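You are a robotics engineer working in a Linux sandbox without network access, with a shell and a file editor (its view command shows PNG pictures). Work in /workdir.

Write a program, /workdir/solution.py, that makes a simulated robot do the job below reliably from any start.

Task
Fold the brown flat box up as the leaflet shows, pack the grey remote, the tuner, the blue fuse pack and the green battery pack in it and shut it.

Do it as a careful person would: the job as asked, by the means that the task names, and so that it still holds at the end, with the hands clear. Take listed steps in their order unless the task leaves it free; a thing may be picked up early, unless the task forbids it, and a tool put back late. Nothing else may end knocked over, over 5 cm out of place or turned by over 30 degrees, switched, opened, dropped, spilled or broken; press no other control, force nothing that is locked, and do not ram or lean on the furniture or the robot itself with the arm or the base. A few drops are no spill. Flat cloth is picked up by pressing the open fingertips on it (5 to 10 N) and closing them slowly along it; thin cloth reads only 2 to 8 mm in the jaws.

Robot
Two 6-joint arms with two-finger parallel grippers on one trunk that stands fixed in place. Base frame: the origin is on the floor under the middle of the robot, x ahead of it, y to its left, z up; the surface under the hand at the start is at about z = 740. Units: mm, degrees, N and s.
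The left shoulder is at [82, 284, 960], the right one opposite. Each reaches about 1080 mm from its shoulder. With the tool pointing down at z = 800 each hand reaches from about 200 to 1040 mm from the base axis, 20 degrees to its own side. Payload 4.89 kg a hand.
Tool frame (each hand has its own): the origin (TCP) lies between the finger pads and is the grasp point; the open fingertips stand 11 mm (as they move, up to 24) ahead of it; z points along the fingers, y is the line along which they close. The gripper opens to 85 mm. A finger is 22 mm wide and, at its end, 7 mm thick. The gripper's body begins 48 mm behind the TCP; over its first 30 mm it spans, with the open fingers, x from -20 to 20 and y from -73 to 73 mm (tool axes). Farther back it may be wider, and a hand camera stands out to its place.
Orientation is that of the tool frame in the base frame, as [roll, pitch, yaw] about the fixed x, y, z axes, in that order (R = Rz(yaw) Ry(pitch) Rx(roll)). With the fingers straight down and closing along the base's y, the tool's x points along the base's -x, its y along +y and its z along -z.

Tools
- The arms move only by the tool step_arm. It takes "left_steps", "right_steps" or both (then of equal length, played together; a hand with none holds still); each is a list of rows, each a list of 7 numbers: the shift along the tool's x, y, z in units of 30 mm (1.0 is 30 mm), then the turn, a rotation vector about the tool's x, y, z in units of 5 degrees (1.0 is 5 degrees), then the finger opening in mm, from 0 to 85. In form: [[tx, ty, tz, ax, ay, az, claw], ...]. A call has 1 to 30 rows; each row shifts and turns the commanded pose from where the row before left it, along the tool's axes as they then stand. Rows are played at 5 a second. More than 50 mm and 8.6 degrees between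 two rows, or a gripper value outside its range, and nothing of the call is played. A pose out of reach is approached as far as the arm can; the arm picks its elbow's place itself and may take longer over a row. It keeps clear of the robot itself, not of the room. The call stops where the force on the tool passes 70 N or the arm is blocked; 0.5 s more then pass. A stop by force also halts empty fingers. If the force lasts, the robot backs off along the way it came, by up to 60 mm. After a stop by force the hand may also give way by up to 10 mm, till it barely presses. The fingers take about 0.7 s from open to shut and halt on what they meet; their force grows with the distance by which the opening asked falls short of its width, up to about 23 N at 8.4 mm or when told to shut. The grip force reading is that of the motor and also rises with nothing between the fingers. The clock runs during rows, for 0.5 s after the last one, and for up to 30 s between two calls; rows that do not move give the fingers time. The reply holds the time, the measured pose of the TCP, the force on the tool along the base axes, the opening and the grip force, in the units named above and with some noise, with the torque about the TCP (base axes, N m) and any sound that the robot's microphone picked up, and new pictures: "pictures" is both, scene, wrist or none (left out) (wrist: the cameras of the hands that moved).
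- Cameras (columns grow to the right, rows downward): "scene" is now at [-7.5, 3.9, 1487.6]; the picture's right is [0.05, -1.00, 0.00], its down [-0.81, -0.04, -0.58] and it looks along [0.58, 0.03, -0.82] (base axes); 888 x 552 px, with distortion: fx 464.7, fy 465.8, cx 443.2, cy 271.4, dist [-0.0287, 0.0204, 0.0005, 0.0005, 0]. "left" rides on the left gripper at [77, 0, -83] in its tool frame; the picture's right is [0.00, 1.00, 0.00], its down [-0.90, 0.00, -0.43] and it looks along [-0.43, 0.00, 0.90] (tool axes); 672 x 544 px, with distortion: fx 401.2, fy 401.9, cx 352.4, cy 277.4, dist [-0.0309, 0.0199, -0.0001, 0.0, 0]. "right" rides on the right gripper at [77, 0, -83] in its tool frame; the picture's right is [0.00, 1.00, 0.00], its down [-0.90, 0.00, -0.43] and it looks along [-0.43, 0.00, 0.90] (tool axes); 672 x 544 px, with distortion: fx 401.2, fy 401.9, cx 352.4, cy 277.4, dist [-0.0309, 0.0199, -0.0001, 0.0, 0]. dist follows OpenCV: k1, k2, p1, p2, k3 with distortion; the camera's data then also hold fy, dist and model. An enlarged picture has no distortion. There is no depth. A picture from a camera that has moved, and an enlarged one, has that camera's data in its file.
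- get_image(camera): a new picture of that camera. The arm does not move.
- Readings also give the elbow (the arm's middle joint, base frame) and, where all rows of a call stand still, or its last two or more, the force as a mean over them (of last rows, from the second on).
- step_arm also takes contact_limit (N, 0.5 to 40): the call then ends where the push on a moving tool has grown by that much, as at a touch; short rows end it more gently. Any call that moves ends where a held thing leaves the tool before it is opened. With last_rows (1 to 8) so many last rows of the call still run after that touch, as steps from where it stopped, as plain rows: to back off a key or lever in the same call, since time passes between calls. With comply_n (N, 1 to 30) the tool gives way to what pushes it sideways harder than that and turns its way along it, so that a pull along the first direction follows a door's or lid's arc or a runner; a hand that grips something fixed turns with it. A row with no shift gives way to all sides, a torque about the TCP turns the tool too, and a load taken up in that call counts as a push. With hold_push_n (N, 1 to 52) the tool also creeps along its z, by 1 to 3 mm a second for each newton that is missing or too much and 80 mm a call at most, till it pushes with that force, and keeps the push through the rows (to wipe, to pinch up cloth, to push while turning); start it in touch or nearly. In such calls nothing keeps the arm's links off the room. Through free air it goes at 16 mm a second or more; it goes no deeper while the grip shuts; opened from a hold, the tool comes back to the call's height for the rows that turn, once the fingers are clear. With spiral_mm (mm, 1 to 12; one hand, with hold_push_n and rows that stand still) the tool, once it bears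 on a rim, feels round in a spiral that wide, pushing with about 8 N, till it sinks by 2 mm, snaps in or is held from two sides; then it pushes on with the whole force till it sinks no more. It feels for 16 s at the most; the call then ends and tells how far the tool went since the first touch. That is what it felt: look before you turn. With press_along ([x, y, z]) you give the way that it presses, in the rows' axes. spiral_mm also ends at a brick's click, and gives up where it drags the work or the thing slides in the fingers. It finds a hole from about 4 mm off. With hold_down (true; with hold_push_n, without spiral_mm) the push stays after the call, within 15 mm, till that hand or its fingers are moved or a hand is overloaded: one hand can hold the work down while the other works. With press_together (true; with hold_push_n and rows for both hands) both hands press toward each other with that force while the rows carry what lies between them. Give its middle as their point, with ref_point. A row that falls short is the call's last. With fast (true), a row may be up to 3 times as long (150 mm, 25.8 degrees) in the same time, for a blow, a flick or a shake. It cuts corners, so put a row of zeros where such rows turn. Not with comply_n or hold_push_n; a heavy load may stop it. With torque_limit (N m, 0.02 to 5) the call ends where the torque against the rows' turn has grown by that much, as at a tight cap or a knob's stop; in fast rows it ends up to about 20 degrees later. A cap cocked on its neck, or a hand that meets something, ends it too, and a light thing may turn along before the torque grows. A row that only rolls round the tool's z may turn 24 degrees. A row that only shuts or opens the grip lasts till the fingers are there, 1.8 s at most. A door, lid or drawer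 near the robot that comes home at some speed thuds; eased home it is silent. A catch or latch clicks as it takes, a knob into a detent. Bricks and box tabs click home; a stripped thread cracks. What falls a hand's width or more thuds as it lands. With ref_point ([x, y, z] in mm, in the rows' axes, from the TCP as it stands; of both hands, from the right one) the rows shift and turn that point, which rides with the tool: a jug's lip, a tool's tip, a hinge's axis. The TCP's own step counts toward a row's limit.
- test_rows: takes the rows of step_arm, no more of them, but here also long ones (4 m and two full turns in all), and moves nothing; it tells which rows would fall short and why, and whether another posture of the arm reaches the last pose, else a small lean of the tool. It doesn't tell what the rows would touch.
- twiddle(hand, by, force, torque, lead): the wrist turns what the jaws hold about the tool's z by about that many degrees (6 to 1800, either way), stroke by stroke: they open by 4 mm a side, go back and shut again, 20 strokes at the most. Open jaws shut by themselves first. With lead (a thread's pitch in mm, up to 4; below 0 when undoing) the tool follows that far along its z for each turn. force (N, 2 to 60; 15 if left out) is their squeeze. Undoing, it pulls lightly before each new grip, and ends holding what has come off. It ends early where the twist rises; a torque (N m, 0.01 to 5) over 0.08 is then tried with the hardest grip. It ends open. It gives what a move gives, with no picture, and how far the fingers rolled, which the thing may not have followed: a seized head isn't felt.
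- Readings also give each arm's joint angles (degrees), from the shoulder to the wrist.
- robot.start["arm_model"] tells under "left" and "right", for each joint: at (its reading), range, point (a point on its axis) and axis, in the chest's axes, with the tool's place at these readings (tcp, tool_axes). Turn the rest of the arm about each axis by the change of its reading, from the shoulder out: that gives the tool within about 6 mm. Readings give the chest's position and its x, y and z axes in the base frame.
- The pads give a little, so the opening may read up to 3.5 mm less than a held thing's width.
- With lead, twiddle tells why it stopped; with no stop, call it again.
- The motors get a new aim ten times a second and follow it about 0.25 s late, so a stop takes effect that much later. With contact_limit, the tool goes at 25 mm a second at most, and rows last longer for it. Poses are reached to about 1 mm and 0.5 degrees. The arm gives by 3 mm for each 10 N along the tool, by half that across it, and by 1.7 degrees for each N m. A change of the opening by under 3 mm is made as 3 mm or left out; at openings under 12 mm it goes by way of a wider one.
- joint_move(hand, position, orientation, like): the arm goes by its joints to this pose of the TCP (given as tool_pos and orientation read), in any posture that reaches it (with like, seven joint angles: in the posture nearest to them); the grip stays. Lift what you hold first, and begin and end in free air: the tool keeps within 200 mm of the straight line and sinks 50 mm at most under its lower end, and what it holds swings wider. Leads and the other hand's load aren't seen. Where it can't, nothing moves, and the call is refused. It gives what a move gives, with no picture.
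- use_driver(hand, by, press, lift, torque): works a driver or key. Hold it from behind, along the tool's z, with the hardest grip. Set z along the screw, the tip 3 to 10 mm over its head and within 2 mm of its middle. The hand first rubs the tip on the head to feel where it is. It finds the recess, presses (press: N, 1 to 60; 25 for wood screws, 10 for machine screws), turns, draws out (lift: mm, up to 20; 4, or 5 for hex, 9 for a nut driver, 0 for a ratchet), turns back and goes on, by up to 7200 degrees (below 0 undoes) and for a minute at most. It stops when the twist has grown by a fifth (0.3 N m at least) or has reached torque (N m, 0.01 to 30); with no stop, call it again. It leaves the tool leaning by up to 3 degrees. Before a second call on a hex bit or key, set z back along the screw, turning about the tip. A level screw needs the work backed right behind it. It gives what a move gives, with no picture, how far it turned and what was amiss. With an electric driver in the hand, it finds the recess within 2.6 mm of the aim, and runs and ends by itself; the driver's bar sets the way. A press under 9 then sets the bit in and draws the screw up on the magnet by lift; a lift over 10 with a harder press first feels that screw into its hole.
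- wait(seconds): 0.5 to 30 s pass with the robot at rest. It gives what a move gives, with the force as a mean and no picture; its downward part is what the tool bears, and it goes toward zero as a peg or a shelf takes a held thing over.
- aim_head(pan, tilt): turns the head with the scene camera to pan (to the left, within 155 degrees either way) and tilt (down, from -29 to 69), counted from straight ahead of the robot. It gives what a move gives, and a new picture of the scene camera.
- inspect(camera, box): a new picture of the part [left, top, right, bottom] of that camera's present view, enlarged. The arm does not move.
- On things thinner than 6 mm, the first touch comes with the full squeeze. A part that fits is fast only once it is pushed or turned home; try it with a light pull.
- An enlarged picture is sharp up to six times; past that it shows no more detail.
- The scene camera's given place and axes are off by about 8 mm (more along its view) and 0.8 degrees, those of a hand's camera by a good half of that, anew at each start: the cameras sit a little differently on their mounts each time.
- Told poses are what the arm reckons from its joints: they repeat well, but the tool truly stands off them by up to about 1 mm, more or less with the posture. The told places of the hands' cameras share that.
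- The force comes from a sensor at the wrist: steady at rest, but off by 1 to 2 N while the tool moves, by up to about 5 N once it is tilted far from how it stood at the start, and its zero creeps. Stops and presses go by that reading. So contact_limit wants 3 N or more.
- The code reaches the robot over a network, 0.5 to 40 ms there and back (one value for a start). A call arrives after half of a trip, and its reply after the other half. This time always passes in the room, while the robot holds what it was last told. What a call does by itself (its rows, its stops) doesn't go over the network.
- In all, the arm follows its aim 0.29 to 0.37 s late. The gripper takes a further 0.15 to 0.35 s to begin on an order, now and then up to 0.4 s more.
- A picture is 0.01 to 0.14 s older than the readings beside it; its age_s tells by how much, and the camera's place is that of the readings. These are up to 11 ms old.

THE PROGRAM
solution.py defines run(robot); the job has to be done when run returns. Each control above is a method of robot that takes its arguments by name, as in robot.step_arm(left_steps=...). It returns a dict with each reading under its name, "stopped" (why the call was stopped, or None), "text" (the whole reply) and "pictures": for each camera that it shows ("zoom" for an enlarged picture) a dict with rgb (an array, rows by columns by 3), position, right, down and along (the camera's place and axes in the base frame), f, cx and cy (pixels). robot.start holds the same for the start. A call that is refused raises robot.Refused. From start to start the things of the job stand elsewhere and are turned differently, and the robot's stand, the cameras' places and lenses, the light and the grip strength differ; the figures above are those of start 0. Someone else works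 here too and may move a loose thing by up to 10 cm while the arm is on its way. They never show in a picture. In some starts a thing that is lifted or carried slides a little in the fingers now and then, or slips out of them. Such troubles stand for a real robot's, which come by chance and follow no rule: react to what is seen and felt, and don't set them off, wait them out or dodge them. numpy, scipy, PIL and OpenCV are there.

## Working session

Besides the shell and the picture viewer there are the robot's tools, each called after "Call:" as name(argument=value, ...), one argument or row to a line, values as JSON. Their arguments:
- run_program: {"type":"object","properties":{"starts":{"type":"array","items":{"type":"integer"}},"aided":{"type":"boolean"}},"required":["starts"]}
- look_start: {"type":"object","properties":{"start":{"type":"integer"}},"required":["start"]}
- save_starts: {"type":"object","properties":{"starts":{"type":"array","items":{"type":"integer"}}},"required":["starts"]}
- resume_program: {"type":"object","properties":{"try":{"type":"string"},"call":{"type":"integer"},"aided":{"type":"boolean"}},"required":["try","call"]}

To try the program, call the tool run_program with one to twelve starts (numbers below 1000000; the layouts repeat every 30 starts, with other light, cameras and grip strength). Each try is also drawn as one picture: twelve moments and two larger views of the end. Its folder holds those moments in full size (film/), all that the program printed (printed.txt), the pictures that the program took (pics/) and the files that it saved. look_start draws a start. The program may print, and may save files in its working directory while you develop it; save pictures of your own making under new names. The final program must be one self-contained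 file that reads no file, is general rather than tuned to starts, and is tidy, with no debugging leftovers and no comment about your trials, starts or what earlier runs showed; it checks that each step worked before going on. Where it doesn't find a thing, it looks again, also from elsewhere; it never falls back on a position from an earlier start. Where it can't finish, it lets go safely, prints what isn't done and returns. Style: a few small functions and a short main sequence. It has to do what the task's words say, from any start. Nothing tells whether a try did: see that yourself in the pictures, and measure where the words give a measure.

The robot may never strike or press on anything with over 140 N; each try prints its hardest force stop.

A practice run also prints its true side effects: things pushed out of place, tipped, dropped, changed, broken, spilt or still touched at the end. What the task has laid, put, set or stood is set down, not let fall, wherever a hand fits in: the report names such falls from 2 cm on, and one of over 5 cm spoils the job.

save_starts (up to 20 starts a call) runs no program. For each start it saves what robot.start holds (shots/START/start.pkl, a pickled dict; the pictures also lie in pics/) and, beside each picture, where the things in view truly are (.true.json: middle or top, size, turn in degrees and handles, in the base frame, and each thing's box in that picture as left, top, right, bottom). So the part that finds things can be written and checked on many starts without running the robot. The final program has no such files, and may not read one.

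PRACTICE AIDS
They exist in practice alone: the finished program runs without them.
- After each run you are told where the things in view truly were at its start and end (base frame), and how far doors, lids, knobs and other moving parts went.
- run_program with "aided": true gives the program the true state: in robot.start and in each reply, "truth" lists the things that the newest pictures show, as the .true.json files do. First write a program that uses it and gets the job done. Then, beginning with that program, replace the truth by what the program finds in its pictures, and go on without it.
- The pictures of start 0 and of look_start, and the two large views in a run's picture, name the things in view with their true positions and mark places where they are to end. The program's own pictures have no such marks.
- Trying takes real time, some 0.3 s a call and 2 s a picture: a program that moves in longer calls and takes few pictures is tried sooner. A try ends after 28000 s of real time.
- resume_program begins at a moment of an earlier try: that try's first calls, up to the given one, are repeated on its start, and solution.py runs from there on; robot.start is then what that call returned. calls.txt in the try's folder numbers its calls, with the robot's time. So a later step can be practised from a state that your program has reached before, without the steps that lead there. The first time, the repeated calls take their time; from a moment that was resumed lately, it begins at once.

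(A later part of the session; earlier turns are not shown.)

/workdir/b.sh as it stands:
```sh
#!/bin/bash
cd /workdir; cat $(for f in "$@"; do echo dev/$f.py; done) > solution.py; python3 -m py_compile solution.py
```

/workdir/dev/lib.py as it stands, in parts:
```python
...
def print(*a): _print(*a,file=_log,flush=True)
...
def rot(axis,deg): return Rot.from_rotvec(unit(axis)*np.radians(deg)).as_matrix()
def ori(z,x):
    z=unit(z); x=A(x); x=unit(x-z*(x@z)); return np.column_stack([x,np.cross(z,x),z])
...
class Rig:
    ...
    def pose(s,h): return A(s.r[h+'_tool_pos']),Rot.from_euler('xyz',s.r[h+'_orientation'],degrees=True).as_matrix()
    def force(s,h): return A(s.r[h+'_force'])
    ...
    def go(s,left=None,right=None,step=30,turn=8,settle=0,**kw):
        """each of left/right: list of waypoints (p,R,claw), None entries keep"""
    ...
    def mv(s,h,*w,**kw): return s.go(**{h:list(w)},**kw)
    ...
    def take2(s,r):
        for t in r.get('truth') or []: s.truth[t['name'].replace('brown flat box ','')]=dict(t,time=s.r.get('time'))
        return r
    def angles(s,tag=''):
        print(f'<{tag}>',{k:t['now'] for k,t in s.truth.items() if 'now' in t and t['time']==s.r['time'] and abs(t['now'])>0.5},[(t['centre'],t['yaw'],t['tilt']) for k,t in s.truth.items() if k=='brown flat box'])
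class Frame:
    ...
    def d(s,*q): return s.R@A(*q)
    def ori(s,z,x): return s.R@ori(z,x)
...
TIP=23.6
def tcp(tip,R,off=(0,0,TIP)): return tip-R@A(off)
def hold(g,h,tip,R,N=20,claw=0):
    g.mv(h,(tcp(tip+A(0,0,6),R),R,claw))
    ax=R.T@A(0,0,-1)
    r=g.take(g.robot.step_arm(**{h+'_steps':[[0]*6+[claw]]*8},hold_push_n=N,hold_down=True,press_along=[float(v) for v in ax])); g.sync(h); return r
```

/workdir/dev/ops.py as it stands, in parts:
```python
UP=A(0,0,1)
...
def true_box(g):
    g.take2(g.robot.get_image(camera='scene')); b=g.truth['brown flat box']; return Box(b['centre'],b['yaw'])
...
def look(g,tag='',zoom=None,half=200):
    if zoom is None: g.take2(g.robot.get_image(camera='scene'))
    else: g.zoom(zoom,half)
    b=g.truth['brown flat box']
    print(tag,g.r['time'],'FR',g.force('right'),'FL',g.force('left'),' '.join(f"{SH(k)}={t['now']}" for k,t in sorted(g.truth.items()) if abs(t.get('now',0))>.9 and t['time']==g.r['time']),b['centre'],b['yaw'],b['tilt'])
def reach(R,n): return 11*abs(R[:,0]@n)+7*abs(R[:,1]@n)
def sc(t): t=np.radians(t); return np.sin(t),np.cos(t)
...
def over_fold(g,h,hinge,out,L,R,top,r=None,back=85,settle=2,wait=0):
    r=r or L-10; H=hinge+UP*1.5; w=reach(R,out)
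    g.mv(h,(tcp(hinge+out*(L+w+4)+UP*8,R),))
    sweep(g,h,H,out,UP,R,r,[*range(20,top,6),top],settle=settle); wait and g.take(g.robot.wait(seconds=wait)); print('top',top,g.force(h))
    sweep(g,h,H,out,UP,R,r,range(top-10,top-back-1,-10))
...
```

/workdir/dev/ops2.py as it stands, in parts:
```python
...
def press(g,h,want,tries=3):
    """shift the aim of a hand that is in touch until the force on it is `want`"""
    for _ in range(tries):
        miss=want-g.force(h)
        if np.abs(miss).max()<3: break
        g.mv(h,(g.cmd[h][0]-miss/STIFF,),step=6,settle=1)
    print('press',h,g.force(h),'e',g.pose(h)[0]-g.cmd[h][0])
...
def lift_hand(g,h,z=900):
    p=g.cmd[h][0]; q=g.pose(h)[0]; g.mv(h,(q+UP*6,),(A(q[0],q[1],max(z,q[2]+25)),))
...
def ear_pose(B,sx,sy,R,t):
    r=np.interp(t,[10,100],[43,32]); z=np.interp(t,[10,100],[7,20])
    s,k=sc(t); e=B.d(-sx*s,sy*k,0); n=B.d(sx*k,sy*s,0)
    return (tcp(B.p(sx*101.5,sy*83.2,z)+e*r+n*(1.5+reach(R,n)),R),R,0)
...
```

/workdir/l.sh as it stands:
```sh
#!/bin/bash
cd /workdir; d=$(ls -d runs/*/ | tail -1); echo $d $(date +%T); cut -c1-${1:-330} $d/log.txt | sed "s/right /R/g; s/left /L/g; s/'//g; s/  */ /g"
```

View /workdir/pics/all0.png

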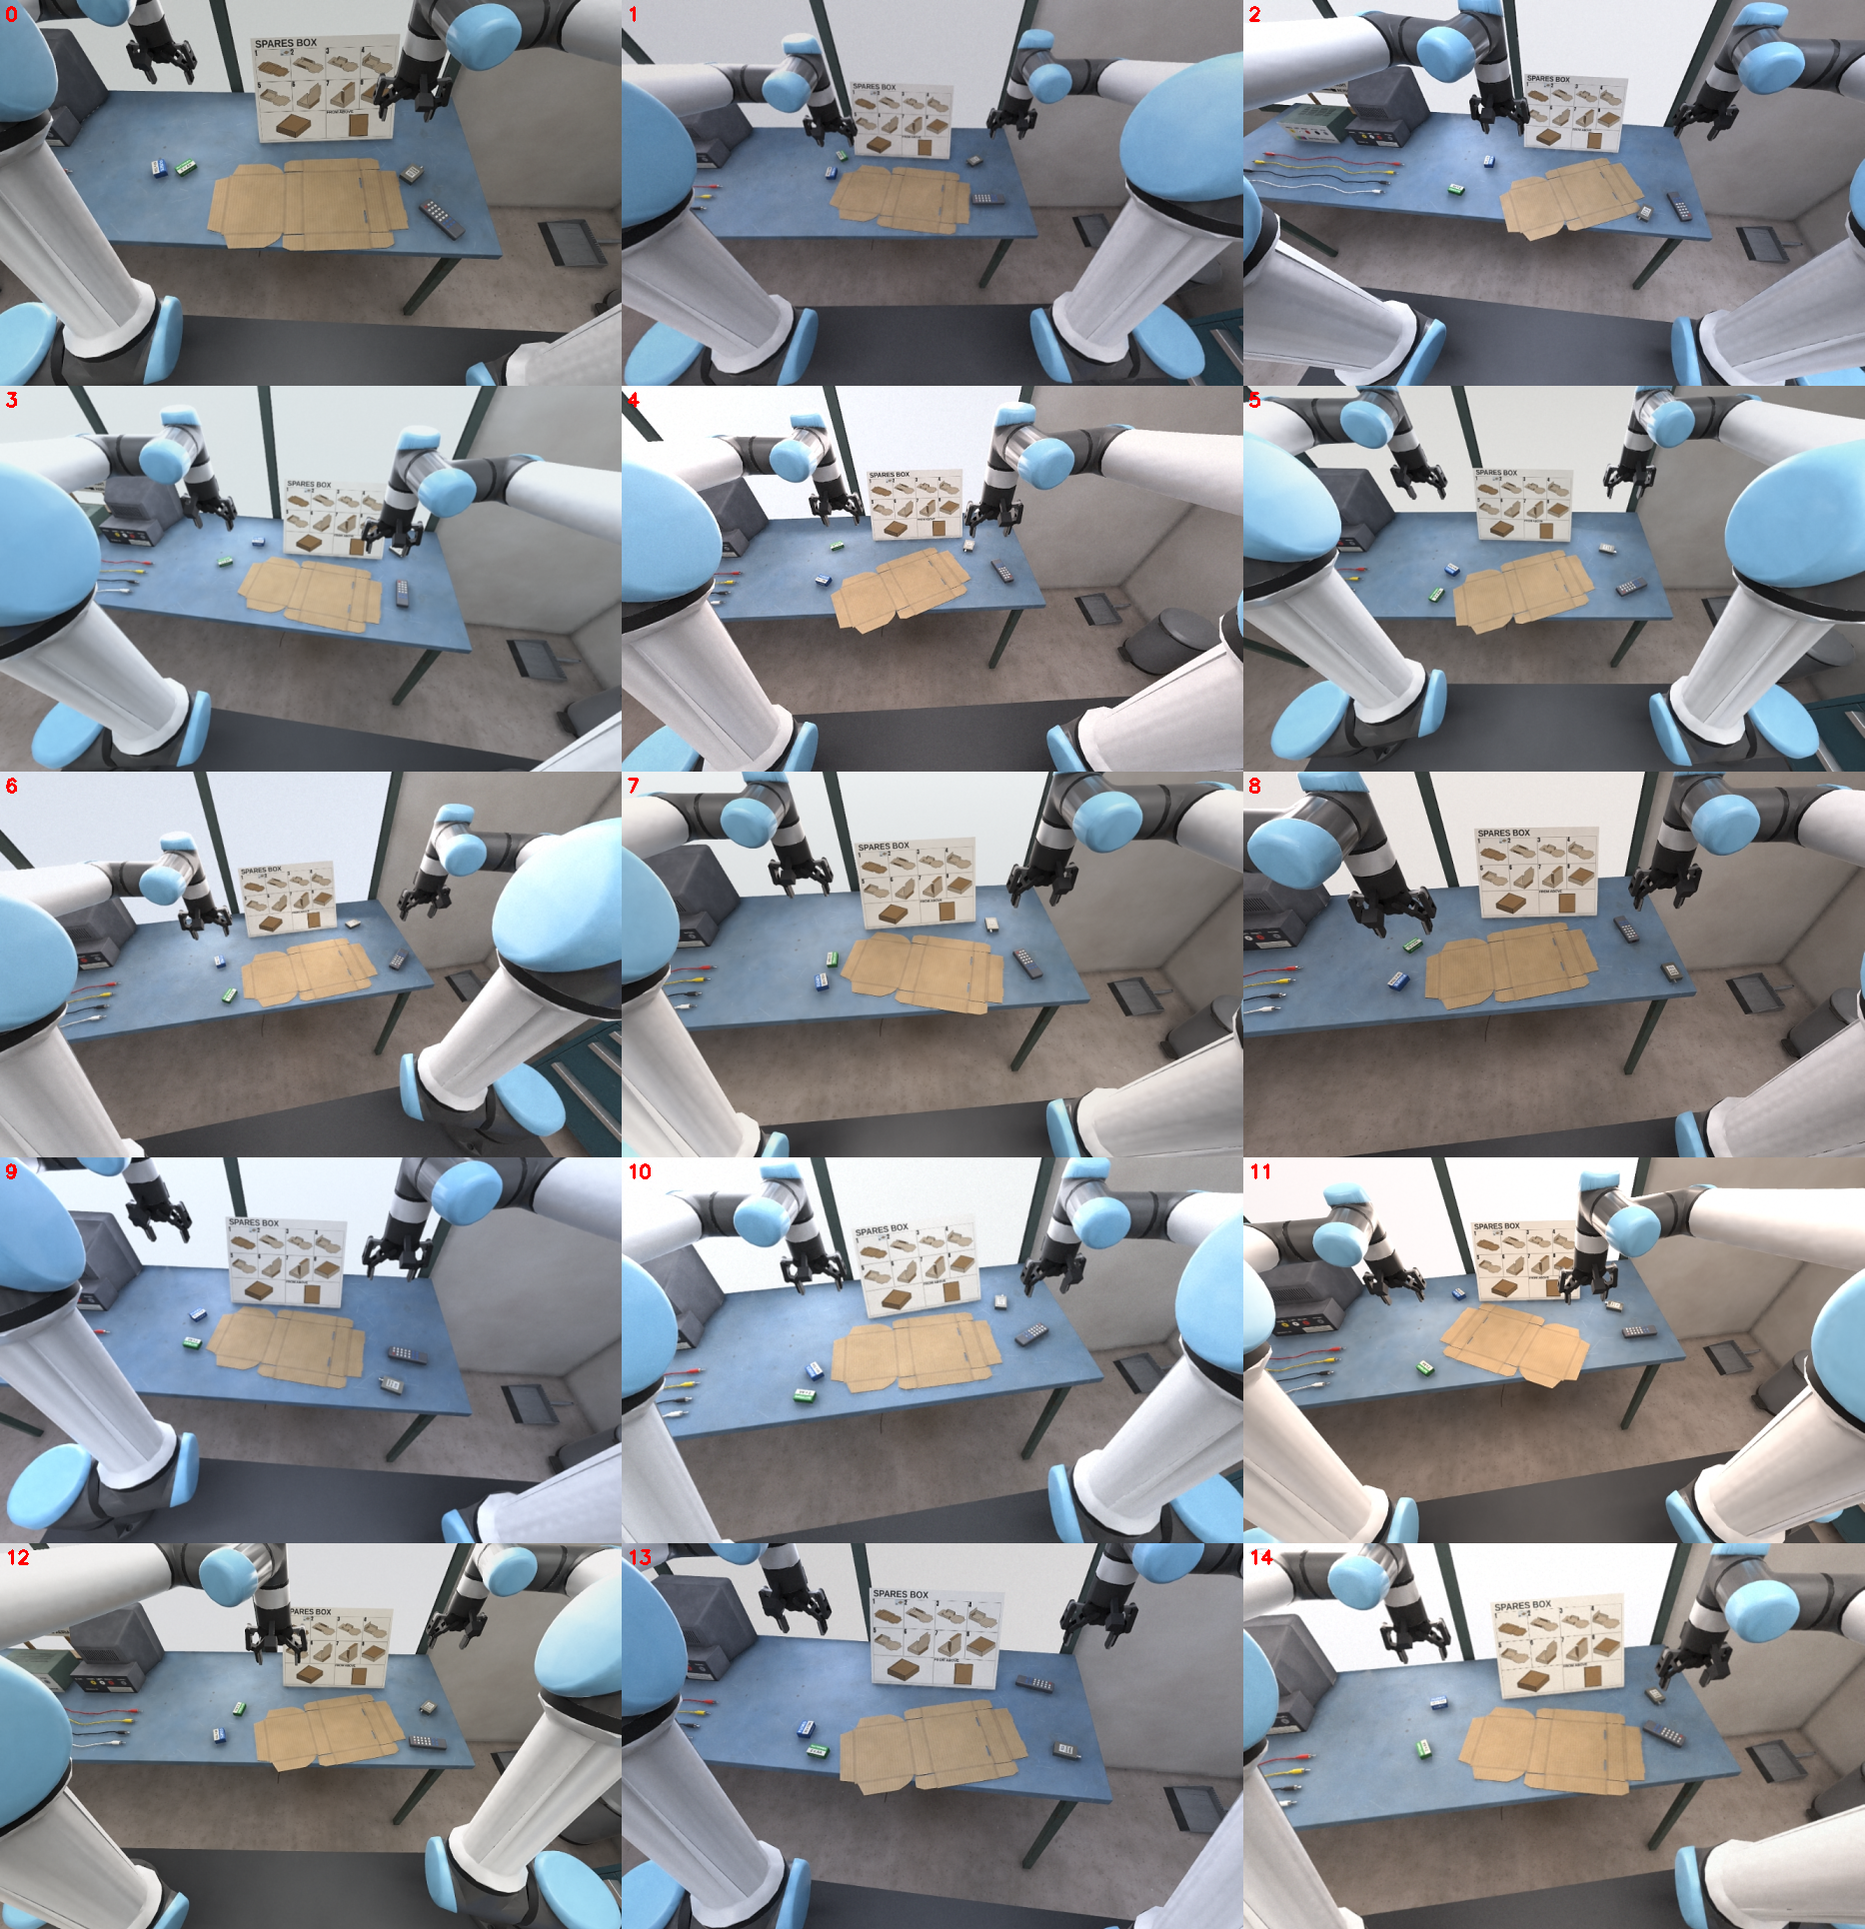

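```bash
cd /workdir; cat > dev/ops4.py <<'EOF'
def squeeze_edge(g,h,probe_pt,edge_pt,out,R,holder,N,dz=0.3):
    probe=tcp(probe_pt+UP*3,R); aim=tcp(edge_pt+out*reach(R,out),R)
    g.mv(h,(probe+UP*75,R,0),(probe+UP*5,))
    press(g,holder,UP*48-out*N/2,2)
    g.mv(h,(probe-UP*3,),step=4,settle=1)
    z=g.pose(h)[0][2]-3; print('card top',round(z+3-TIP,1),g.force(h)); aim[2]=z+dz
    g.mv(h,(probe+UP*7,),(aim+out*7+UP*10,),(aim+out*7+UP*5,),(aim+out*7+UP*3.5,),settle=1)
    off=g.pose(h)[0][2]-g.cmd[h][0][2]; print('off',round(off,1),g.force(h))
    aim[2]-=off; inward=-out-UP*.3*out[0]
    g.mv(h,(aim+out*7,),(aim+out*3,),(aim,),(aim+inward*3,),settle=1)
    for _ in range(5):
        f=g.force(h)@out
        if f>N-2: break
        g.mv(h,(g.cmd[h][0]+inward*min(3.5,(N-f)/3),),settle=1)
    p=g.pose(h)[0]; c=(p-g.cmd[h][0])@out
    print('edge',round((p-aim)@out,1),'z',round(p[2]-z,1),'f',g.force(h),'c',round(c,1),'holder',g.force(holder))
    return c
def back_wall(g,B):
    F,L=B.F,B.L
    RH=B.ori([0,0.45,-1],[0,-1,0]); RV=B.ori([0,0,-1],[-1,0,0])
    g.mv(L,(tcp(B.p(110,150,130),RV),RV,0)); g.mv(F,(tcp(B.p(-15,50,110),RH),RH,0)); hold(g,B,F,-15,50,RH)
    out=B.d(1,0,0)
    squeeze_edge(g,L,B.p(85,127,0),B.p(101.5,126,0),out,RV,F,23)
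    p0=g.cmd[L][0]; r=46
    def at(t): s,k=sc(t); return (p0+B.d(0,r*k-r,r*s),)
    g.mv(L,*[at(t) for t in range(3,22,3)]); look(g,'21')
    g.mv(L,*[at(t) for t in range(25,46,4)]); look(g,'45',B.p(50,120,30),150)
    g.mv(L,*[at(t) for t in (35,25)]); g.mv(L,(g.cmd[L][0]+out*18,)); g.mv(L,(g.cmd[L][0]+out*30+UP*120,)); look(g,'rest')
    RT=B.ori([0,-1,-1],[-1,0,0])
    def pt(t,s,R): a,k=sc(t); return (tcp(B.p(0,86.5+s*k,1.5+s*a),R),R,0)
    g.mv(L,pt(25,330,RT),pt(4,280,RT),pt(4,232,RT))
    g.mv(L,*[pt(t,228,RT) for t in range(10,97,6)],settle=2); look(g,'up',B.p(0,100,100),250)
    g.mv(L,*[pt(t,228,RT) for t in range(86,30,-10)],pt(32,290,RT)); look(g,'rest')
    g.mv(L,pt(65,300,RV),pt(70,200,RV),*[pt(t,195,RV) for t in range(60,4,-8)],pt(0,195,RV),settle=2); look(g,'flat')
    g.mv(L,*[pt(t,195,RV) for t in range(8,60,8)],settle=2); look(g,'sprung',B.p(0,100,100),250)
EOF
cat > dev/e8.py <<'EOF'
def run(robot):
    g=Rig(robot); B=true_box(g); F,L=B.F,B.L
    back_wall(g,B)
EOF
./b.sh lib ops ops2 ops3 ops4 e8; grep -h "edge\|lifted\|card top" runs/017_start0/log.txt runs/02[01]_start0/log.txt | cut -c1-150
```

```text
card top 743.1 [-1.5  1.6  7.2]
edge -1.1 z 2.2 f [14.6 -1.2  0.2] c 4.9 holder [-5.8 -2.3 48.8]
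lifted [7.2 0.4 3.6]
card top 743.1 [-3.6  1.8 10.7]
edge 0.4 z 0.7 f [-13.8  -1.7   2.7] c 4.8 holder [ 6.8 -1.1 45.6]
lifted [-10.    3.9   7.2]
card top 742.8 [-2.2 -1.6 14.1]
edge 1.1 z 0.5 f [ 0.2 -8.3  7.9] c 3.1 holder [-0.5 -0.5 47.8]
front lifted 155.9 FR [ 0.6  0.2 -0.1] FL [-0.6  0.3 47.4] {'wall top': 4.8, 'inner wall': -1.5, 'right front ear': 78.0, 'left front ear': 77.2, 'rig
card top 743.1 [-4.1 -1.7 13.2]
edge 1.2 z 0.3 f [ -0.6 -16.4   3.6] c 6.1 holder [-0.3  5.8 45.8]
lifted [ -4.2 -14.2  14.6]
front lifted 165.6 FR [0.4 0.2 0. ] FL [-0.2  6.3 45.3] frwa=12.2 inwa=59.0 Lbaea=76.1 Lfrea=78.9 Lsi=89.9 Rbaea=77.1 Rfrea=78.0 Rsi=87.4 wato=3.5 [49
card top 743.1 [-0.8 -0.7 10.2]
edge 0.9 z 0.2 f [ -0.5 -16.8   3.7] c 5.3 holder [-1.3  6.4 48. ]
lifted [ -4.8 -13.6  15. ]
```

Call:
resume_program(
  try="025_start0",
  call=153,
  aided=true,
)

```text
start 0: the program ran to its end; ended at 283 s after 38 calls; force stops 0; side effects: flat box is still touched; picture: runs/027_start0/film.png
truly, at the start (base frame, mm): brown flat box middle [499.0, -30.0, 741.0], turned 4.0 degrees; grey remote middle [445.0, -311.0, 749.0], turned -52.0 degrees; brown flat box inside top [499.0, -28.0, 743.0], turned 4.0 degrees; tuner middle [598.0, -258.0, 748.0], turned -133.0 degrees; blue fuse pack middle [585.0, 486.0, 751.0], turned -156.0 degrees; green battery pack middle [593.0, 410.0, 749.0], turned -44.0 degrees; brown flat box wall top middle [509.0, -168.0, 741.0], turned to -0.0 degrees (shut 90.0, open 0.0); brown flat box inner wall middle [511.0, -194.0, 741.0], turned to -0.0 degrees (shut 90.0, open 0.0); brown flat box front wall middle [507.0, -140.0, 741.0], turned to -0.0 degrees (shut 90.0, open 0.0); brown flat box right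 front ear middle [632.0, -133.0, 741.0], turned to -0.0 degrees (shut 90.0, open 0.0); brown flat box left front ear middle [382.0, -151.0, 741.0], turned to -0.0 degrees (shut 90.0, open 0.0); brown flat box right side middle [624.0, -20.0, 741.0], turned to 0.0 degrees (shut 90.0, open 0.0); brown flat box right lid wing middle [598.0, 198.0, 741.0], turned to 0.0 degrees (shut 90.0, open 0.0); brown flat box lid flap middle [475.0, 287.0, 741.0], turned to 0.0 degrees (shut 90.0, open 0.0); brown flat box left side middle [373.0, -39.0, 741.0], turned to 0.0 degrees (shut 90.0, open 0.0); brown flat box back wall middle [491.0, 81.0, 741.0], turned to -0.0 degrees (shut 90.0, open 0.0)
truly, at the end (base frame, mm): brown flat box middle [504.0, -34.0, 741.0], turned 3.0 degrees; grey remote middle [445.0, -311.0, 749.0], turned -52.0 degrees; brown flat box inside top [503.0, -33.0, 743.0], turned 3.0 degrees; tuner middle [598.0, -258.0, 748.0], turned -133.0 degrees; blue fuse pack middle [585.0, 486.0, 751.0], turned -156.0 degrees; green battery pack middle [593.0, 410.0, 749.0], turned -44.0 degrees; brown flat box back wall middle [498.0, 76.0, 742.0], turned to 0.0 degrees (shut 90.0, open 0.0); brown flat box left back ear middle [423.0, 51.0, 766.0], turned to 76.2 degrees (shut 90.0, open 0.0); brown flat box left side middle [402.0, -40.0, 766.0], turned to 89.0 degrees (shut 90.0, open 0.0); brown flat box right back ear middle [574.0, 59.0, 766.0], turned to 77.1 degrees (shut 90.0, open 0.0); brown flat box inner wall middle [508.0, -114.0, 766.0], turned to 91.2 degrees (shut 90.0, open 0.0); brown flat box right side middle [605.0, -29.0, 766.0], turned to 89.0 degrees (shut 90.0, open 0.0); brown flat box wall top middle [508.0, -118.0, 790.0],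 turned to 87.9 degrees (shut 90.0, open 0.0); brown flat box front wall middle [508.0, -121.0, 766.0], turned to 89.4 degrees (shut 90.0, open 0.0); brown flat box left front ear middle [435.0, -121.0, 766.0], turned to 89.6 degrees (shut 90.0, open 0.0); brown flat box right front ear middle [580.0, -114.0, 766.0], turned to 89.6 degrees (shut 90.0, open 0.0)
truly, parts that move: brown flat box wall top turns from 90 (shut) to 0 (open) degrees: -0 at the start, -0 to 89.4 on the way, 87.9 at the end; brown flat box inner wall turns from 90 (shut) to 0 (open) degrees: -0 at the start, -0 to 91.2 on the way, 91.2 at the end; brown flat box front wall turns from 90 (shut) to 0 (open) degrees: -0 at the start, -0 to 89.4 on the way, 89.4 at the end; brown flat box right front ear turns from 90 (shut) to 0 (open) degrees: -0 at the start, -0 to 89.6 on the way, 89.6 at the end; brown flat box left front ear turns from 90 (shut) to 0 (open) degrees: -0 at the start, -0 to 89.6 on the way, 89.6 at the end; brown flat box right side turns from 90 (shut) to 0 (open) degrees: 0 at the start, 0 to 89.3 on the way, 89 at the end; brown flat box right lid wing turns from 90 (shut) to 0 (open) degrees: 0 at the start, 0 to 0 on the way, -0 at the end; brown flat box lid flap turns from 90 (shut) to 0 (open) degrees: 0 at the start, -0.1 to 0.3 on the way, 0.3 at the end
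```

```bash
cd /workdir; ./l.sh
```

```text
runs/027_start0/ 20:22:05
press R[-1.6 -0.6 46.6] e [ 3.4 -0.4 20.1]
press R[-8.8 -1.7 48. ] e [ 0.5 -0.6 19.5]
card top 743.0 [-1.4 1.6 7.9]
off -0.1 [-0.8 0.1 0.8]
edge -1.3 z 0.6 f [21.5 3.9 1.9] c 8.4 holder [-11.7 -1.7 49.7]
21 256.7 FR [-14.4 -1.5 50.5] FL [ 21.6 6.6 -10.2] bawa=15.3 frwa=89.4 inwa=90.0 Lbaea=76.3 Lfrea=89.6 Lsi=88.9 Rbaea=77.1 Rfrea=89.6 Rsi=89.1 wato=89.2 [502.0, -34.0, 741.0] 3.0 0
45 258.6 FR [-12.7 -0.7 48.9] FL [-0.8 0.6 0.3] frwa=89.4 inwa=91.2 Lbaea=76.2 Lfrea=89.6 Lsi=89.0 Rbaea=77.1 Rsi=89.0 wato=88.0 [502.0, -34.0, 741.0] 3.0 0
rest 263.3 FR [-11.4 -0.4 49. ] FL [-0.5 0.3 0. ] frwa=89.4 inwa=91.2 Lbaea=76.2 Lfrea=89.6 Lsi=89.0 Rbaea=77.1 Rfrea=89.6 Rsi=89.0 wato=88.0 [502.0, -34.0, 741.0] 3.0 0
up 271.6 FR [-9.6 0. 48.6] FL [-0.5 -0.3 -0.1] frwa=89.4 inwa=91.2 Lbaea=76.2 Lfrea=89.6 Lsi=89.0 Rbaea=77.1 Rfrea=89.6 Rsi=89.0 wato=88.0 [503.0, -34.0, 741.0] 3.0 0
rest 275.3 FR [-9. 0.2 48.5] FL [-0.3 -0.7 -0.1] frwa=89.4 inwa=91.2 Lbaea=76.2 Lfrea=89.6 Lsi=89.0 Rbaea=77.1 Rfrea=89.6 Rsi=89.0 wato=88.0 [503.0, -34.0, 741.0] 3.0 0
flat 280.6 FR [-8.3 1.2 47.6] FL [-4.4 -1. 9.5] frwa=89.4 inwa=91.2 Lbaea=76.2 Lsi=89.0 Rbaea=77.1 Rsi=89.0 wato=87.9 [503.0, -34.0, 741.0] 3.0 0
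sprung 283.1 FR [-7.9 0.5 48.5] FL [-0.6 0.4 0.1] frwa=89.4 inwa=91.2 Lbaea=76.2 Lfrea=89.6 Lsi=89.0 Rbaea=77.1 Rfrea=89.6 Rsi=89.0 wato=87.9 [504.0, -34.0, 741.0] 3.0 0
```

```bash
cd /workdir; cat >> dev/ops4.py <<'EOF'
def edge_lift(g,h,hinge,out,L,R,holder,N=17,top=60):
    c=squeeze_edge(g,h,hinge,hinge+out*L,out,R,holder,N)
    p0=g.cmd[h][0]+out*c
    def at(t,c): s,k=sc(t); return p0+out*((L-c)*k-L)+UP*(L-c)*s
    g.mv(h,*[(at(t,c),) for t in [*range(3,30,3),*range(30,top+1,5)]]); print('lifted',g.force(h))
    g.mv(h,(at(top,-8),),(at(top,-8)+out*(L*(1-sc(top)[1])+8),))
def back_wall(g,B):
    F,L=B.F,B.L
    RH=B.ori([0,0.45,-1],[0,-1,0]); RV=B.ori([0,0,-1],[-1,0,0]); RY=B.ori([0,0,-1],[0,1,0])
    g.mv(L,(tcp(B.p(0,290,130),RY),RY,0)); g.mv(F,(tcp(B.p(0,30,110),RH),RH,0)); hold(g,B,F,0,30,RH)
    edge_lift(g,L,B.p(0,297.6,0),B.d(0,1,0),39.2,RY,F,top=65); look(g,'curl')
    RT=B.ori([0,-.8,-1],[0,1,0])
    def pt(t,s,R): a,k=sc(t); return (tcp(B.p(0,86.5+s*k,1.5+s*a),R),R,0)
    RT=B.ori([0,-1,-1],[-1,0,0])
    g.mv(L,pt(12,290,RY),pt(12,290,RT),pt(1.5,265,RT),pt(1.5,236,RT)); look(g,'under',B.p(0,300,20),100)
    for a in (10,20,30,45): g.mv(L,*[pt(t,234,RT) for t in (a-6,a-3,a)]); look(g,f'{a}')
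    g.mv(L,pt(52,200,RT),pt(60,160,RT),pt(70,130,RT),pt(80,110,RT),pt(91,110,RT),settle=2); look(g,'up',B.p(0,100,100),250)
    g.mv(L,pt(80,110,RT),pt(65,140,RT),pt(48,200,RT),pt(32,290,RT)); look(g,'rest')
    g.mv(L,pt(65,300,RV),pt(80,180,RV),*[pt(t,180,RV) for t in range(70,4,-8)],pt(0,180,RV),settle=2); look(g,'flat')
    g.mv(L,*[pt(t,180,RV) for t in range(8,60,8)],settle=2); look(g,'sprung',B.p(0,100,100),250)
EOF
./b.sh lib ops ops2 ops3 ops4 e8
```

```text
(no output)
```

Call:
resume_program(
  try="025_start0",
  call=153,
  aided=true,
)

```text
start 0: the program ran to its end; ended at 280 s after 39 calls; force stops 0; side effects: flat box is still touched; picture: runs/028_start0/film.png
truly, at the start (base frame, mm): brown flat box middle [499.0, -30.0, 741.0], turned 4.0 degrees; grey remote middle [445.0, -311.0, 749.0], turned -52.0 degrees; brown flat box inside top [499.0, -28.0, 743.0], turned 4.0 degrees; tuner middle [598.0, -258.0, 748.0], turned -133.0 degrees; blue fuse pack middle [585.0, 486.0, 751.0], turned -156.0 degrees; green battery pack middle [593.0, 410.0, 749.0], turned -44.0 degrees; brown flat box wall top middle [509.0, -168.0, 741.0], turned to -0.0 degrees (shut 90.0, open 0.0); brown flat box inner wall middle [511.0, -194.0, 741.0], turned to -0.0 degrees (shut 90.0, open 0.0); brown flat box front wall middle [507.0, -140.0, 741.0], turned to -0.0 degrees (shut 90.0, open 0.0); brown flat box right front ear middle [632.0, -133.0, 741.0], turned to -0.0 degrees (shut 90.0, open 0.0); brown flat box left front ear middle [382.0, -151.0, 741.0], turned to -0.0 degrees (shut 90.0, open 0.0); brown flat box right side middle [624.0, -20.0, 741.0], turned to 0.0 degrees (shut 90.0, open 0.0); brown flat box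 right lid wing middle [598.0, 198.0, 741.0], turned to 0.0 degrees (shut 90.0, open 0.0); brown flat box lid flap middle [475.0, 287.0, 741.0], turned to 0.0 degrees (shut 90.0, open 0.0); brown flat box left side middle [373.0, -39.0, 741.0], turned to 0.0 degrees (shut 90.0, open 0.0); brown flat box back wall middle [491.0, 81.0, 741.0], turned to -0.0 degrees (shut 90.0, open 0.0)
truly, at the end (base frame, mm): brown flat box middle [503.0, -36.0, 741.0], turned 2.0 degrees; grey remote middle [445.0, -311.0, 749.0], turned -52.0 degrees; brown flat box inside top [503.0, -35.0, 743.0], turned 2.0 degrees; tuner middle [598.0, -258.0, 748.0], turned -133.0 degrees; blue fuse pack middle [585.0, 486.0, 751.0], turned -156.0 degrees; green battery pack middle [593.0, 410.0, 749.0], turned -44.0 degrees; brown flat box back wall middle [498.0, 74.0, 741.0], turned to 0.1 degrees (shut 90.0, open 0.0); brown flat box inner wall middle [506.0, -116.0, 766.0], turned to 89.8 degrees (shut 90.0, open 0.0); brown flat box right back ear middle [575.0, 56.0, 766.0], turned to 77.0 degrees (shut 90.0, open 0.0); brown flat box left back ear middle [423.0, 50.0, 766.0], turned to 76.2 degrees (shut 90.0, open 0.0); brown flat box left side middle [401.0, -41.0, 766.0], turned to 89.1 degrees (shut 90.0, open 0.0); brown flat box right side middle [605.0, -32.0, 766.0], turned to 89.3 degrees (shut 90.0, open 0.0); brown flat box wall top middle [506.0, -120.0, 790.0], turned to 89.4 degrees (shut 90.0, open 0.0); brown flat box front wall middle [507.0, -123.0, 766.0], turned to 89.4 degrees (shut 90.0, open 0.0); brown flat box left front ear middle [434.0, -123.0, 766.0], turned to 89.6 degrees (shut 90.0, open 0.0); brown flat box right front ear middle [579.0, -117.0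, 766.0], turned to 89.6 degrees (shut 90.0, open 0.0)
truly, parts that move: brown flat box wall top turns from 90 (shut) to 0 (open) degrees: -0 at the start, -0 to 89.4 on the way, 89.4 at the end; brown flat box inner wall turns from 90 (shut) to 0 (open) degrees: -0 at the start, -0 to 89.8 on the way, 89.8 at the end; brown flat box front wall turns from 90 (shut) to 0 (open) degrees: -0 at the start, -0 to 89.4 on the way, 89.4 at the end; brown flat box right front ear turns from 90 (shut) to 0 (open) degrees: -0 at the start, -0 to 89.6 on the way, 89.6 at the end; brown flat box left front ear turns from 90 (shut) to 0 (open) degrees: -0 at the start, -0 to 89.6 on the way, 89.6 at the end; brown flat box right side turns from 90 (shut) to 0 (open) degrees: 0 at the start, 0 to 89.3 on the way, 89.3 at the end; brown flat box right lid wing turns from 90 (shut) to 0 (open) degrees: 0 at the start, 0 to 0 on the way, 0 at the end; brown flat box lid flap turns from 90 (shut) to 0 (open) degrees: 0 at the start, 0 to 62.1 on the way, 28.4 at the end
```

```bash
cd /workdir; ./l.sh | sed 's/[LR]\(baea\|frea\|si\)=[0-9.]* //g; s/\(frwa\|inwa\|wato\)=[0-9.]* //g'
```

```text
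runs/028_start0/ 20:25:21
press R[-1.3 -1.2 47.6] e [ 2.9 -0.3 19.7]
press R[-2. -6.4 50.2] e [ 3.8 -2.9 20. ]
card top 743.1 [-2.1 0.9 9.5]
off -0.5 [-1. -0.6 1. ]
edge 0.2 z 0.5 f [-1.3 16.4 2.2] c 4.5 holder [-1.6 -7.3 50.2]
lifted [-6.1 11.5 12.8]
curl 256.8 FR [-2.2 -7.6 50.7] FL [-0.7 0. 0.3] lifl=28.1 [503.0, -36.0, 741.0] 3.0 0
under 260.9 FR [ -0.5 -10.6 49.1] FL [-4. 26.6 17.6] lifl=37.6 [503.0, -37.0, 741.0] 2.0 0
10 262.2 FR [ 0.4 -11.6 48.9] FL [ 0.4 3. -0.4] bawa=1.3 lifl=55.1 [503.0, -37.0, 741.0] 2.0 0
20 263.5 FR [ 0.5 -11.5 49.5] FL [-0.5 3.2 0.5] bawa=7.3 lifl=52.2 [503.0, -37.0, 741.0] 2.0 0
30 264.8 FR [ 0.3 -11.2 49.4] FL [-1.5 1.3 -0.2] bawa=13.5 lifl=45.5 [503.0, -37.0, 741.0] 2.0 0
45 266.3 FR [ 0.1 -10.8 49.6] FL [-0.2 0.6 -0.8] bawa=14.2 lifl=38.2 [503.0, -37.0, 741.0] 2.0 0
up 269.0 FR [-1.9 -9.5 50.3] FL [-0.6 1. -0.5] bawa=10.4 li=106.4 lifl=28.7 [503.0, -37.0, 741.0] 2.0 0
rest 271.7 FR [-1.7 -9. 50.3] FL [-0.3 -1.1 0.1] lifl=28.6 [503.0, -36.0, 741.0] 2.0 0
flat 277.4 FR [-1.5 -8.5 49.8] FL [-2.3 -0.3 6.2] lifl=28.4 [503.0, -36.0, 741.0] 2.0 0
sprung 279.9 FR [-1.9 -8.4 50.3] FL [-0.7 0.2 0.3] li=8.6 lifl=28.4 [503.0, -36.0, 741.0] 2.0 0
```

```bash
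cd /workdir; cat >> dev/ops4.py <<'EOF'
def edge_lift(g,h,hinge,out,L,R,holder,N=17,top=60,shifts=(0,)):
    along=np.cross(out,UP)
    for i,dz in enumerate((.4,1.2,-.3)):
        H=hinge+along*shifts[i%len(shifts)]
        c=squeeze_edge(g,h,H,H+out*L,out,R,holder,N,dz)
        p0=g.cmd[h][0]+out*c
        def at(t,c): s,k=sc(t); return p0+out*((L-c)*k-L)+UP*(L-c)*s
        g.mv(h,*[(at(t,c),) for t in [*range(3,30,3),*range(30,top+1,5)]]); f=g.force(h); print('lifted',f)
        g.mv(h,(at(top,-8),),(at(top,-8)+out*(L*(1-sc(top)[1])+8),))
        if f@out>3: return
def back_wall(g,B):
    F,L=B.F,B.L
    RL=B.ori([0,-.62,-1],[0,1,0]); RF=B.ori([0,0,-1],[0,-1,0]); RH=B.ori([0,0.45,-1],[0,-1,0])
    g.go(**{L:(tcp(B.p(0,122,110),RL),RL,0),F:(tcp(B.p(0,-115,110),RF),RF,0)}); hold(g,B,L,0,122,RL,40)
    out=B.d(0,-1,0); press(g,L,UP*40-out*7)
    H=B.p(0,86.5,1.5)
    def pt(t,r,R=RF): s,k=sc(t); return (tcp(H+out*(r*k+11+1.5*s)+UP*(r*s-1.5*k),R),R)
    p=tcp(B.p(0,-88-11,8),RF); g.mv(F,(p+out*8+UP*70,),(p+out*8,),(p,),settle=1)
    for _ in range(5):
        f=g.force(F)@out
        if f>12: break
        g.mv(F,(g.cmd[F][0]-out*min(3.5,(14-f)/3),),settle=1)
    look(g,'squeezed')
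    v=g.cmd[F][0]-tcp(H+out*11,RF); ax=np.cross(out,UP)
    def arc(t,e=0): return (tcp(H+out*11,RF)+rot(ax,t)@(v+out*e),)
    g.mv(F,*[arc(t) for t in range(2,21,3)]); look(g,'20')
    g.mv(F,*[arc(t) for t in range(24,45,4)]); look(g,'44')
    g.mv(F,*[arc(t) for t in (38,32)],arc(26,4),arc(24,12),pt(8,185)); look(g,'rest')
    g.mv(F,pt(14,160),*[pt(t,155) for t in range(20,91,7)],settle=2); look(g,'90',B.p(0,100,100),250)
    g.mv(F,*[pt(t,155) for t in range(80,29,-10)],pt(30,200)); look(g,'rest')
    def top(t,r=180): s,k=sc(t+16.2); return (tcp(H+out*r*k+UP*r*s,RF),RF)
    g.mv(F,top(25,235),top(45,235),top(66,215),top(64),*[top(t) for t in range(56,-1,-8)],top(-.5),settle=3); look(g,'flat',B.p(0,50,50),200)
    lift_hand(g,F,880); look(g,'F off'); lift_hand(g,L,880); look(g,'L off')
def crease_lid(g,B):
    F,L=B.F,B.L
    RH=B.ori([0,0.45,-1],[0,-1,0]); RV=B.ori([0,0,-1],[-1,0,0]); RY=B.ori([0,0,-1],[0,1,0])
    g.mv(L,(tcp(B.p(60,260,130),RV),RV,0)); g.mv(F,(tcp(B.p(0,175,110),RH),RH,0),(tcp(B.p(0,180,25),RH),))
    hold(g,B,F,0,180,RH)
    for sx in (1,-1):
        H=B.p(sx*97,250,0); o=B.d(sx,0,0)
        edge_lift(g,L,H,o,40.5,RV,F); over_fold(g,L,H,o,40.5,RV,168,wait=2,back=90); lift_hand(g,L,850); look(g,'wing')
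    H=B.p(0,297.6,0); o=B.d(0,1,0)
    edge_lift(g,L,H,o,39.2,RY,F); over_fold(g,L,H,o,39.2,RY,172,wait=3,back=90); lift_hand(g,L,850); look(g,'flap',B.p(0,220,20))
    lift_hand(g,F,870); look(g,'F off')
EOF
cat > dev/e8.py <<'EOF'
def run(robot):
    g=Rig(robot); B=true_box(g); F,L=B.F,B.L
    back_wall(g,B); B=true_box(g); crease_lid(g,B)
EOF
./b.sh lib ops ops2 ops3 ops4 e8
cat > l2.sh <<'EOF'
#!/bin/bash
cd /workdir; ./l.sh | sed 's/[LR]\(baea\|frea\|si\)=[0-9.]* //g; s/\(frwa\|inwa\|wato\)=[0-9.]* //g'
EOF
chmod +x l2.sh
```

```text
(no output)
```

Call:
resume_program(
  try="025_start0",
  call=153,
  aided=true,
)

```text
start 0: the program ran to its end; ended at 368 s after 86 calls; force stops 1, the hardest at 70 N; side effects: none; picture: runs/029_start0/film.png
truly, at the start (base frame, mm): brown flat box middle [499.0, -30.0, 741.0], turned 4.0 degrees; grey remote middle [445.0, -311.0, 749.0], turned -52.0 degrees; brown flat box inside top [499.0, -28.0, 743.0], turned 4.0 degrees; tuner middle [598.0, -258.0, 748.0], turned -133.0 degrees; blue fuse pack middle [585.0, 486.0, 751.0], turned -156.0 degrees; green battery pack middle [593.0, 410.0, 749.0], turned -44.0 degrees; brown flat box wall top middle [509.0, -168.0, 741.0], turned to -0.0 degrees (shut 90.0, open 0.0); brown flat box inner wall middle [511.0, -194.0, 741.0], turned to -0.0 degrees (shut 90.0, open 0.0); brown flat box front wall middle [507.0, -140.0, 741.0], turned to -0.0 degrees (shut 90.0, open 0.0); brown flat box right front ear middle [632.0, -133.0, 741.0], turned to -0.0 degrees (shut 90.0, open 0.0); brown flat box left front ear middle [382.0, -151.0, 741.0], turned to -0.0 degrees (shut 90.0, open 0.0); brown flat box right side middle [624.0, -20.0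, 741.0], turned to 0.0 degrees (shut 90.0, open 0.0); brown flat box right lid wing middle [598.0, 198.0, 741.0], turned to 0.0 degrees (shut 90.0, open 0.0); brown flat box lid flap middle [475.0, 287.0, 741.0], turned to 0.0 degrees (shut 90.0, open 0.0); brown flat box left side middle [373.0, -39.0, 741.0], turned to 0.0 degrees (shut 90.0, open 0.0); brown flat box back wall middle [491.0, 81.0, 741.0], turned to -0.0 degrees (shut 90.0, open 0.0)
truly, at the end (base frame, mm): brown flat box middle [504.0, -11.0, 741.0], turned 4.0 degrees; grey remote middle [445.0, -311.0, 749.0], turned -52.0 degrees; brown flat box inside top [504.0, -9.0, 743.0], turned 4.0 degrees; tuner middle [598.0, -258.0, 748.0], turned -133.0 degrees; blue fuse pack middle [585.0, 486.0, 751.0], turned -156.0 degrees; green battery pack middle [593.0, 410.0, 749.0], turned -44.0 degrees; brown flat box lid flap middle [486.0, 281.0, 781.0], turned to 98.4 degrees (shut 90.0, open 0.0); brown flat box lid middle [491.0, 205.0, 754.0], turned to 0.9 degrees (shut 90.0, open 0.0); brown flat box back wall middle [497.0, 100.0, 744.0], turned to 4.8 degrees (shut 90.0, open 0.0); brown flat box left lid wing middle [395.0, 200.0, 772.0], turned to 95.4 degrees (shut 90.0, open 0.0); brown flat box right lid wing middle [586.0, 212.0, 772.0], turned to 94.2 degrees (shut 90.0, open 0.0); brown flat box left back ear middle [421.0, 74.0, 768.0], turned to 75.8 degrees (shut 90.0, open 0.0); brown flat box right back ear middle [576.0, 83.0, 768.0], turned to 76.7 degrees (shut 90.0, open 0.0); brown flat box left side middle [400.0, -17.0, 766.0], turned to 84.4 degrees (shut 90.0, open 0.0); brown flat box right side middle [608.0, -4.0, 766.0], turned to 84.4 degrees (shut 90.0, open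 0.0); brown flat box inner wall middle [510.0, -107.0, 791.0], turned to 67.3 degrees (shut 90.0, open 0.0)
truly, parts that move: brown flat box wall top turns from 90 (shut) to 0 (open) degrees: -0 at the start, -0 to 89.4 on the way, 47.7 at the end; brown flat box inner wall turns from 90 (shut) to 0 (open) degrees: -0 at the start, -0 to 104.1 on the way, 67.3 at the end; brown flat box front wall turns from 90 (shut) to 0 (open) degrees: -0 at the start, -0 to 90.6 on the way, 46.7 at the end; brown flat box right front ear turns from 90 (shut) to 0 (open) degrees: -0 at the start, -0 to 92.6 on the way, 81.8 at the end; brown flat box left front ear turns from 90 (shut) to 0 (open) degrees: -0 at the start, -0 to 92.6 on the way, 81.8 at the end; brown flat box right side turns from 90 (shut) to 0 (open) degrees: 0 at the start, 0 to 89.3 on the way, 84.4 at the end; brown flat box right lid wing turns from 90 (shut) to 0 (open) degrees: 0 at the start, 0 to 166.5 on the way, 94.2 at the end; brown flat box lid flap turns from 90 (shut) to 0 (open) degrees: 0 at the start, 0 to 170.5 on the way, 98.4 at the end
```

```bash
cd /workdir; ./l2.sh
```

```text
runs/029_start0/ 20:31:34
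press L[ 0.1 -0.5 37. ] e [ 2.9 -0.6 13.9]
press L[-1.1 4.8 40. ] e [ 2.8 2. 15. ]
squeezed 243.6 FR [ -1.6 -14. 4.4] FL [-0.5 5.7 39.7] [503.0, -35.0, 742.0] 3.0 0
20 245.7 FR [ -1.8 -10.6 1.6] FL [-1.7 8.7 42.8] bawa=14.8 li=4.2 [503.0, -31.0, 772.0] 3.0 19
44 247.6 FR [ -4.7 -28. 18.3] FL [-1.5 10.5 43.1] bawa=21.3 li=18.1 [502.0, -13.0, 811.0] 3.0 39
rest 249.5 FR [0.4 0.1 0.6] FL [-1.4 7.6 41.3] li=3.5 [503.0, -36.0, 742.0] 3.0 1
STOP stopped in row 9 (Rhand): the force on the tool passed its limit 
90 251.8 FR [-0.8 -3.9 3.2] FL [-2.3 0.7 4.4] bawa=36.6 li=3.0 [505.0, -13.0, 794.0] 4.0 37
rest 254.7 FR [0.7 0.7 0.2] FL [-0.4 2.1 4.5] bawa=19.1 li=2.3 [504.0, -6.0, 770.0] 4.0 19
flat 259.8 FR [-1.6 -0.4 8.8] FL [-0.1 1.1 4.4] li=2.3 [504.0, -11.0, 741.0] 4.0 0
F off 261.1 FR [ 0.7 0.9 -0.4] FL [-0.2 0.5 3.1] li=2.3 [504.0, -11.0, 743.0] 4.0 1
L off 262.8 FR [0.5 0.5 0.1] FL [-0.2 -0.6 -0.7] bawa=3.7 li=2.3 [504.0, -11.0, 741.0] 4.0 0
press R[-0.5 -0.1 45.5] e [ 4. 2.1 22. ]
press R[-6.3 -1.7 48.4] e [ 2.4 2.1 22.7]
card top 743.0 [-2. 1. 8.6]
off -0.2 [-0.9 0.5 1.2]
edge 0.6 z 1.0 f [15.1 0.3 0.6] c 6.0 holder [-7. -1.9 48.9]
lifted [11.6 1.4 10. ]
top 168 [2.2 0.6 3.5]
wing 303.4 FR [-6.7 -1.8 48.5] FL [-0.5 0. 0.1] bawa=3.6 Rliwi=94.2 [504.0, -10.0, 747.0] 4.0 4
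press R[ 6.4 0.9 45.7] e [ 7.1 2.6 23. ]
card top 743.0 [-2.5 1.5 13.8]
off -1.2 [-0.7 0. 0.8]
edge -2.8 z 1.2 f [-15.4 -1.1 0.7] c 5.2 holder [ 7. 0.8 45.3]
lifted [-11.6 0.4 9.8]
top 168 [-2.7 0.1 3.7]
wing 334.5 FR [ 6.9 0.7 45.7] FL [-0.2 -0.3 -0.1] bawa=3.6 Lliwi=95.4 Rliwi=94.2 [504.0, -10.0, 747.0] 4.0 4
press R[ 0.9 -6.7 49.8] e [ 5.2 0.2 23.2]
card top 743.0 [-4.5 1.4 12.6]
off -0.9 [-0.5 -0.2 0.9]
edge 0.5 z 0.4 f [-3.3 17.1 2.4] c 5.1 holder [ 1. -6.8 49.6]
lifted [-5.9 14.1 14. ]
top 172 [0.1 2.6 3.8]
flap 366.0 FR [ 1. -6.2 49.5] FL [-0.6 0.4 0.1] bawa=3.6 Lliwi=95.4 lifl=98.4 Rliwi=94.2 [504.0, -10.0, 747.0] 4.0 4
F off 367.7 FR [-0.5 0.9 -0.8] FL [-1. 0.1 0.1] bawa=4.8 Lliwi=95.4 lifl=98.4 Rliwi=94.2 [504.0, -11.0, 741.0] 4.0 0
```

```bash
cd /workdir; cat >> dev/ops4.py <<'EOF'
def tuck_ears(g,B):
    F,L=B.F,B.L
    RH=B.ori([0,0.45,-1],[0,-1,0]); RV=B.ori([0,0,-1],[-1,0,0])
    g.go(**{L:(tcp(B.p(60,135,120),RV),RV,0),F:(tcp(B.p(0,-25,110),RH),RH,0)}); hold(g,B,F,0,-25,RH,25)
    for sx in (1,-1):
        P=ear_pose(B,sx,1,RV,50); g.mv(L,(P[0]+UP*65,RV,0),P)
        g.mv(L,*[ear_pose(B,sx,1,RV,t) for t in [*range(60,170,12),172]],settle=12); look(g,'ear')
        P=[ear_pose(B,sx,1,RV,t) for t in range(160,60,-15)]; g.mv(L,*P,(P[-1][0]+UP*65,))
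    g.take2(g.robot.get_image(camera='scene')); g.angles(); print([(k,t['now']) for k,t in g.truth.items() if 'back ear' in k])
    lift_hand(g,F,860)
def back_wall(g,B):
    F,L=B.F,B.L
    RL=B.ori([0,-.62,-1],[0,1,0]); RF=B.ori([0,0,-1],[0,-1,0])
    g.go(**{L:(tcp(B.p(0,122,110),RL),RL,0),F:(tcp(B.p(0,-115,110),RF),RF,0)}); hold(g,B,L,0,122,RL,40)
    out=B.d(0,-1,0); press(g,L,UP*40-out*6)
    H=tcp(B.p(0,86.5-11,1.5),RF)
    p=tcp(B.p(0,-88-11,14),RF); g.mv(F,(p+out*8+UP*70,),(p+out*8,),(p,),settle=1)
    ax=np.cross(out,UP); t0=0
    for t in (0,30,60,88,60,30,-1):
        v=g.cmd[F][0]-H
        if t!=t0: g.mv(F,*[(H+rot(ax,a-t0)@v,) for a in np.linspace(t0,t,8)[1:]],settle=1)
        look(g,f'{t}',B.p(0,100,100) if t==88 else None,250); t0=t; d=rot(ax,t)@out
        for _ in range(5):
            f=g.force(F)@d
            if abs(f-11)<3 or t<0: break
            g.mv(F,(g.cmd[F][0]-d*np.clip((11-f)/3,-3.5,3.5),),settle=1)
    g.mv(F,(g.cmd[F][0]+out*15,)); lift_hand(g,F,880); look(g,'F off'); lift_hand(g,L,880); look(g,'L off')
EOF
cat > dev/e8.py <<'EOF'
def run(robot):
    g=Rig(robot); B=true_box(g); F,L=B.F,B.L
    tuck_ears(g,B); B=true_box(g); back_wall(g,B); B=true_box(g); crease_lid(g,B)
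EOF
./b.sh lib ops ops2 ops3 ops4 e8
```

```text
(no output)
```

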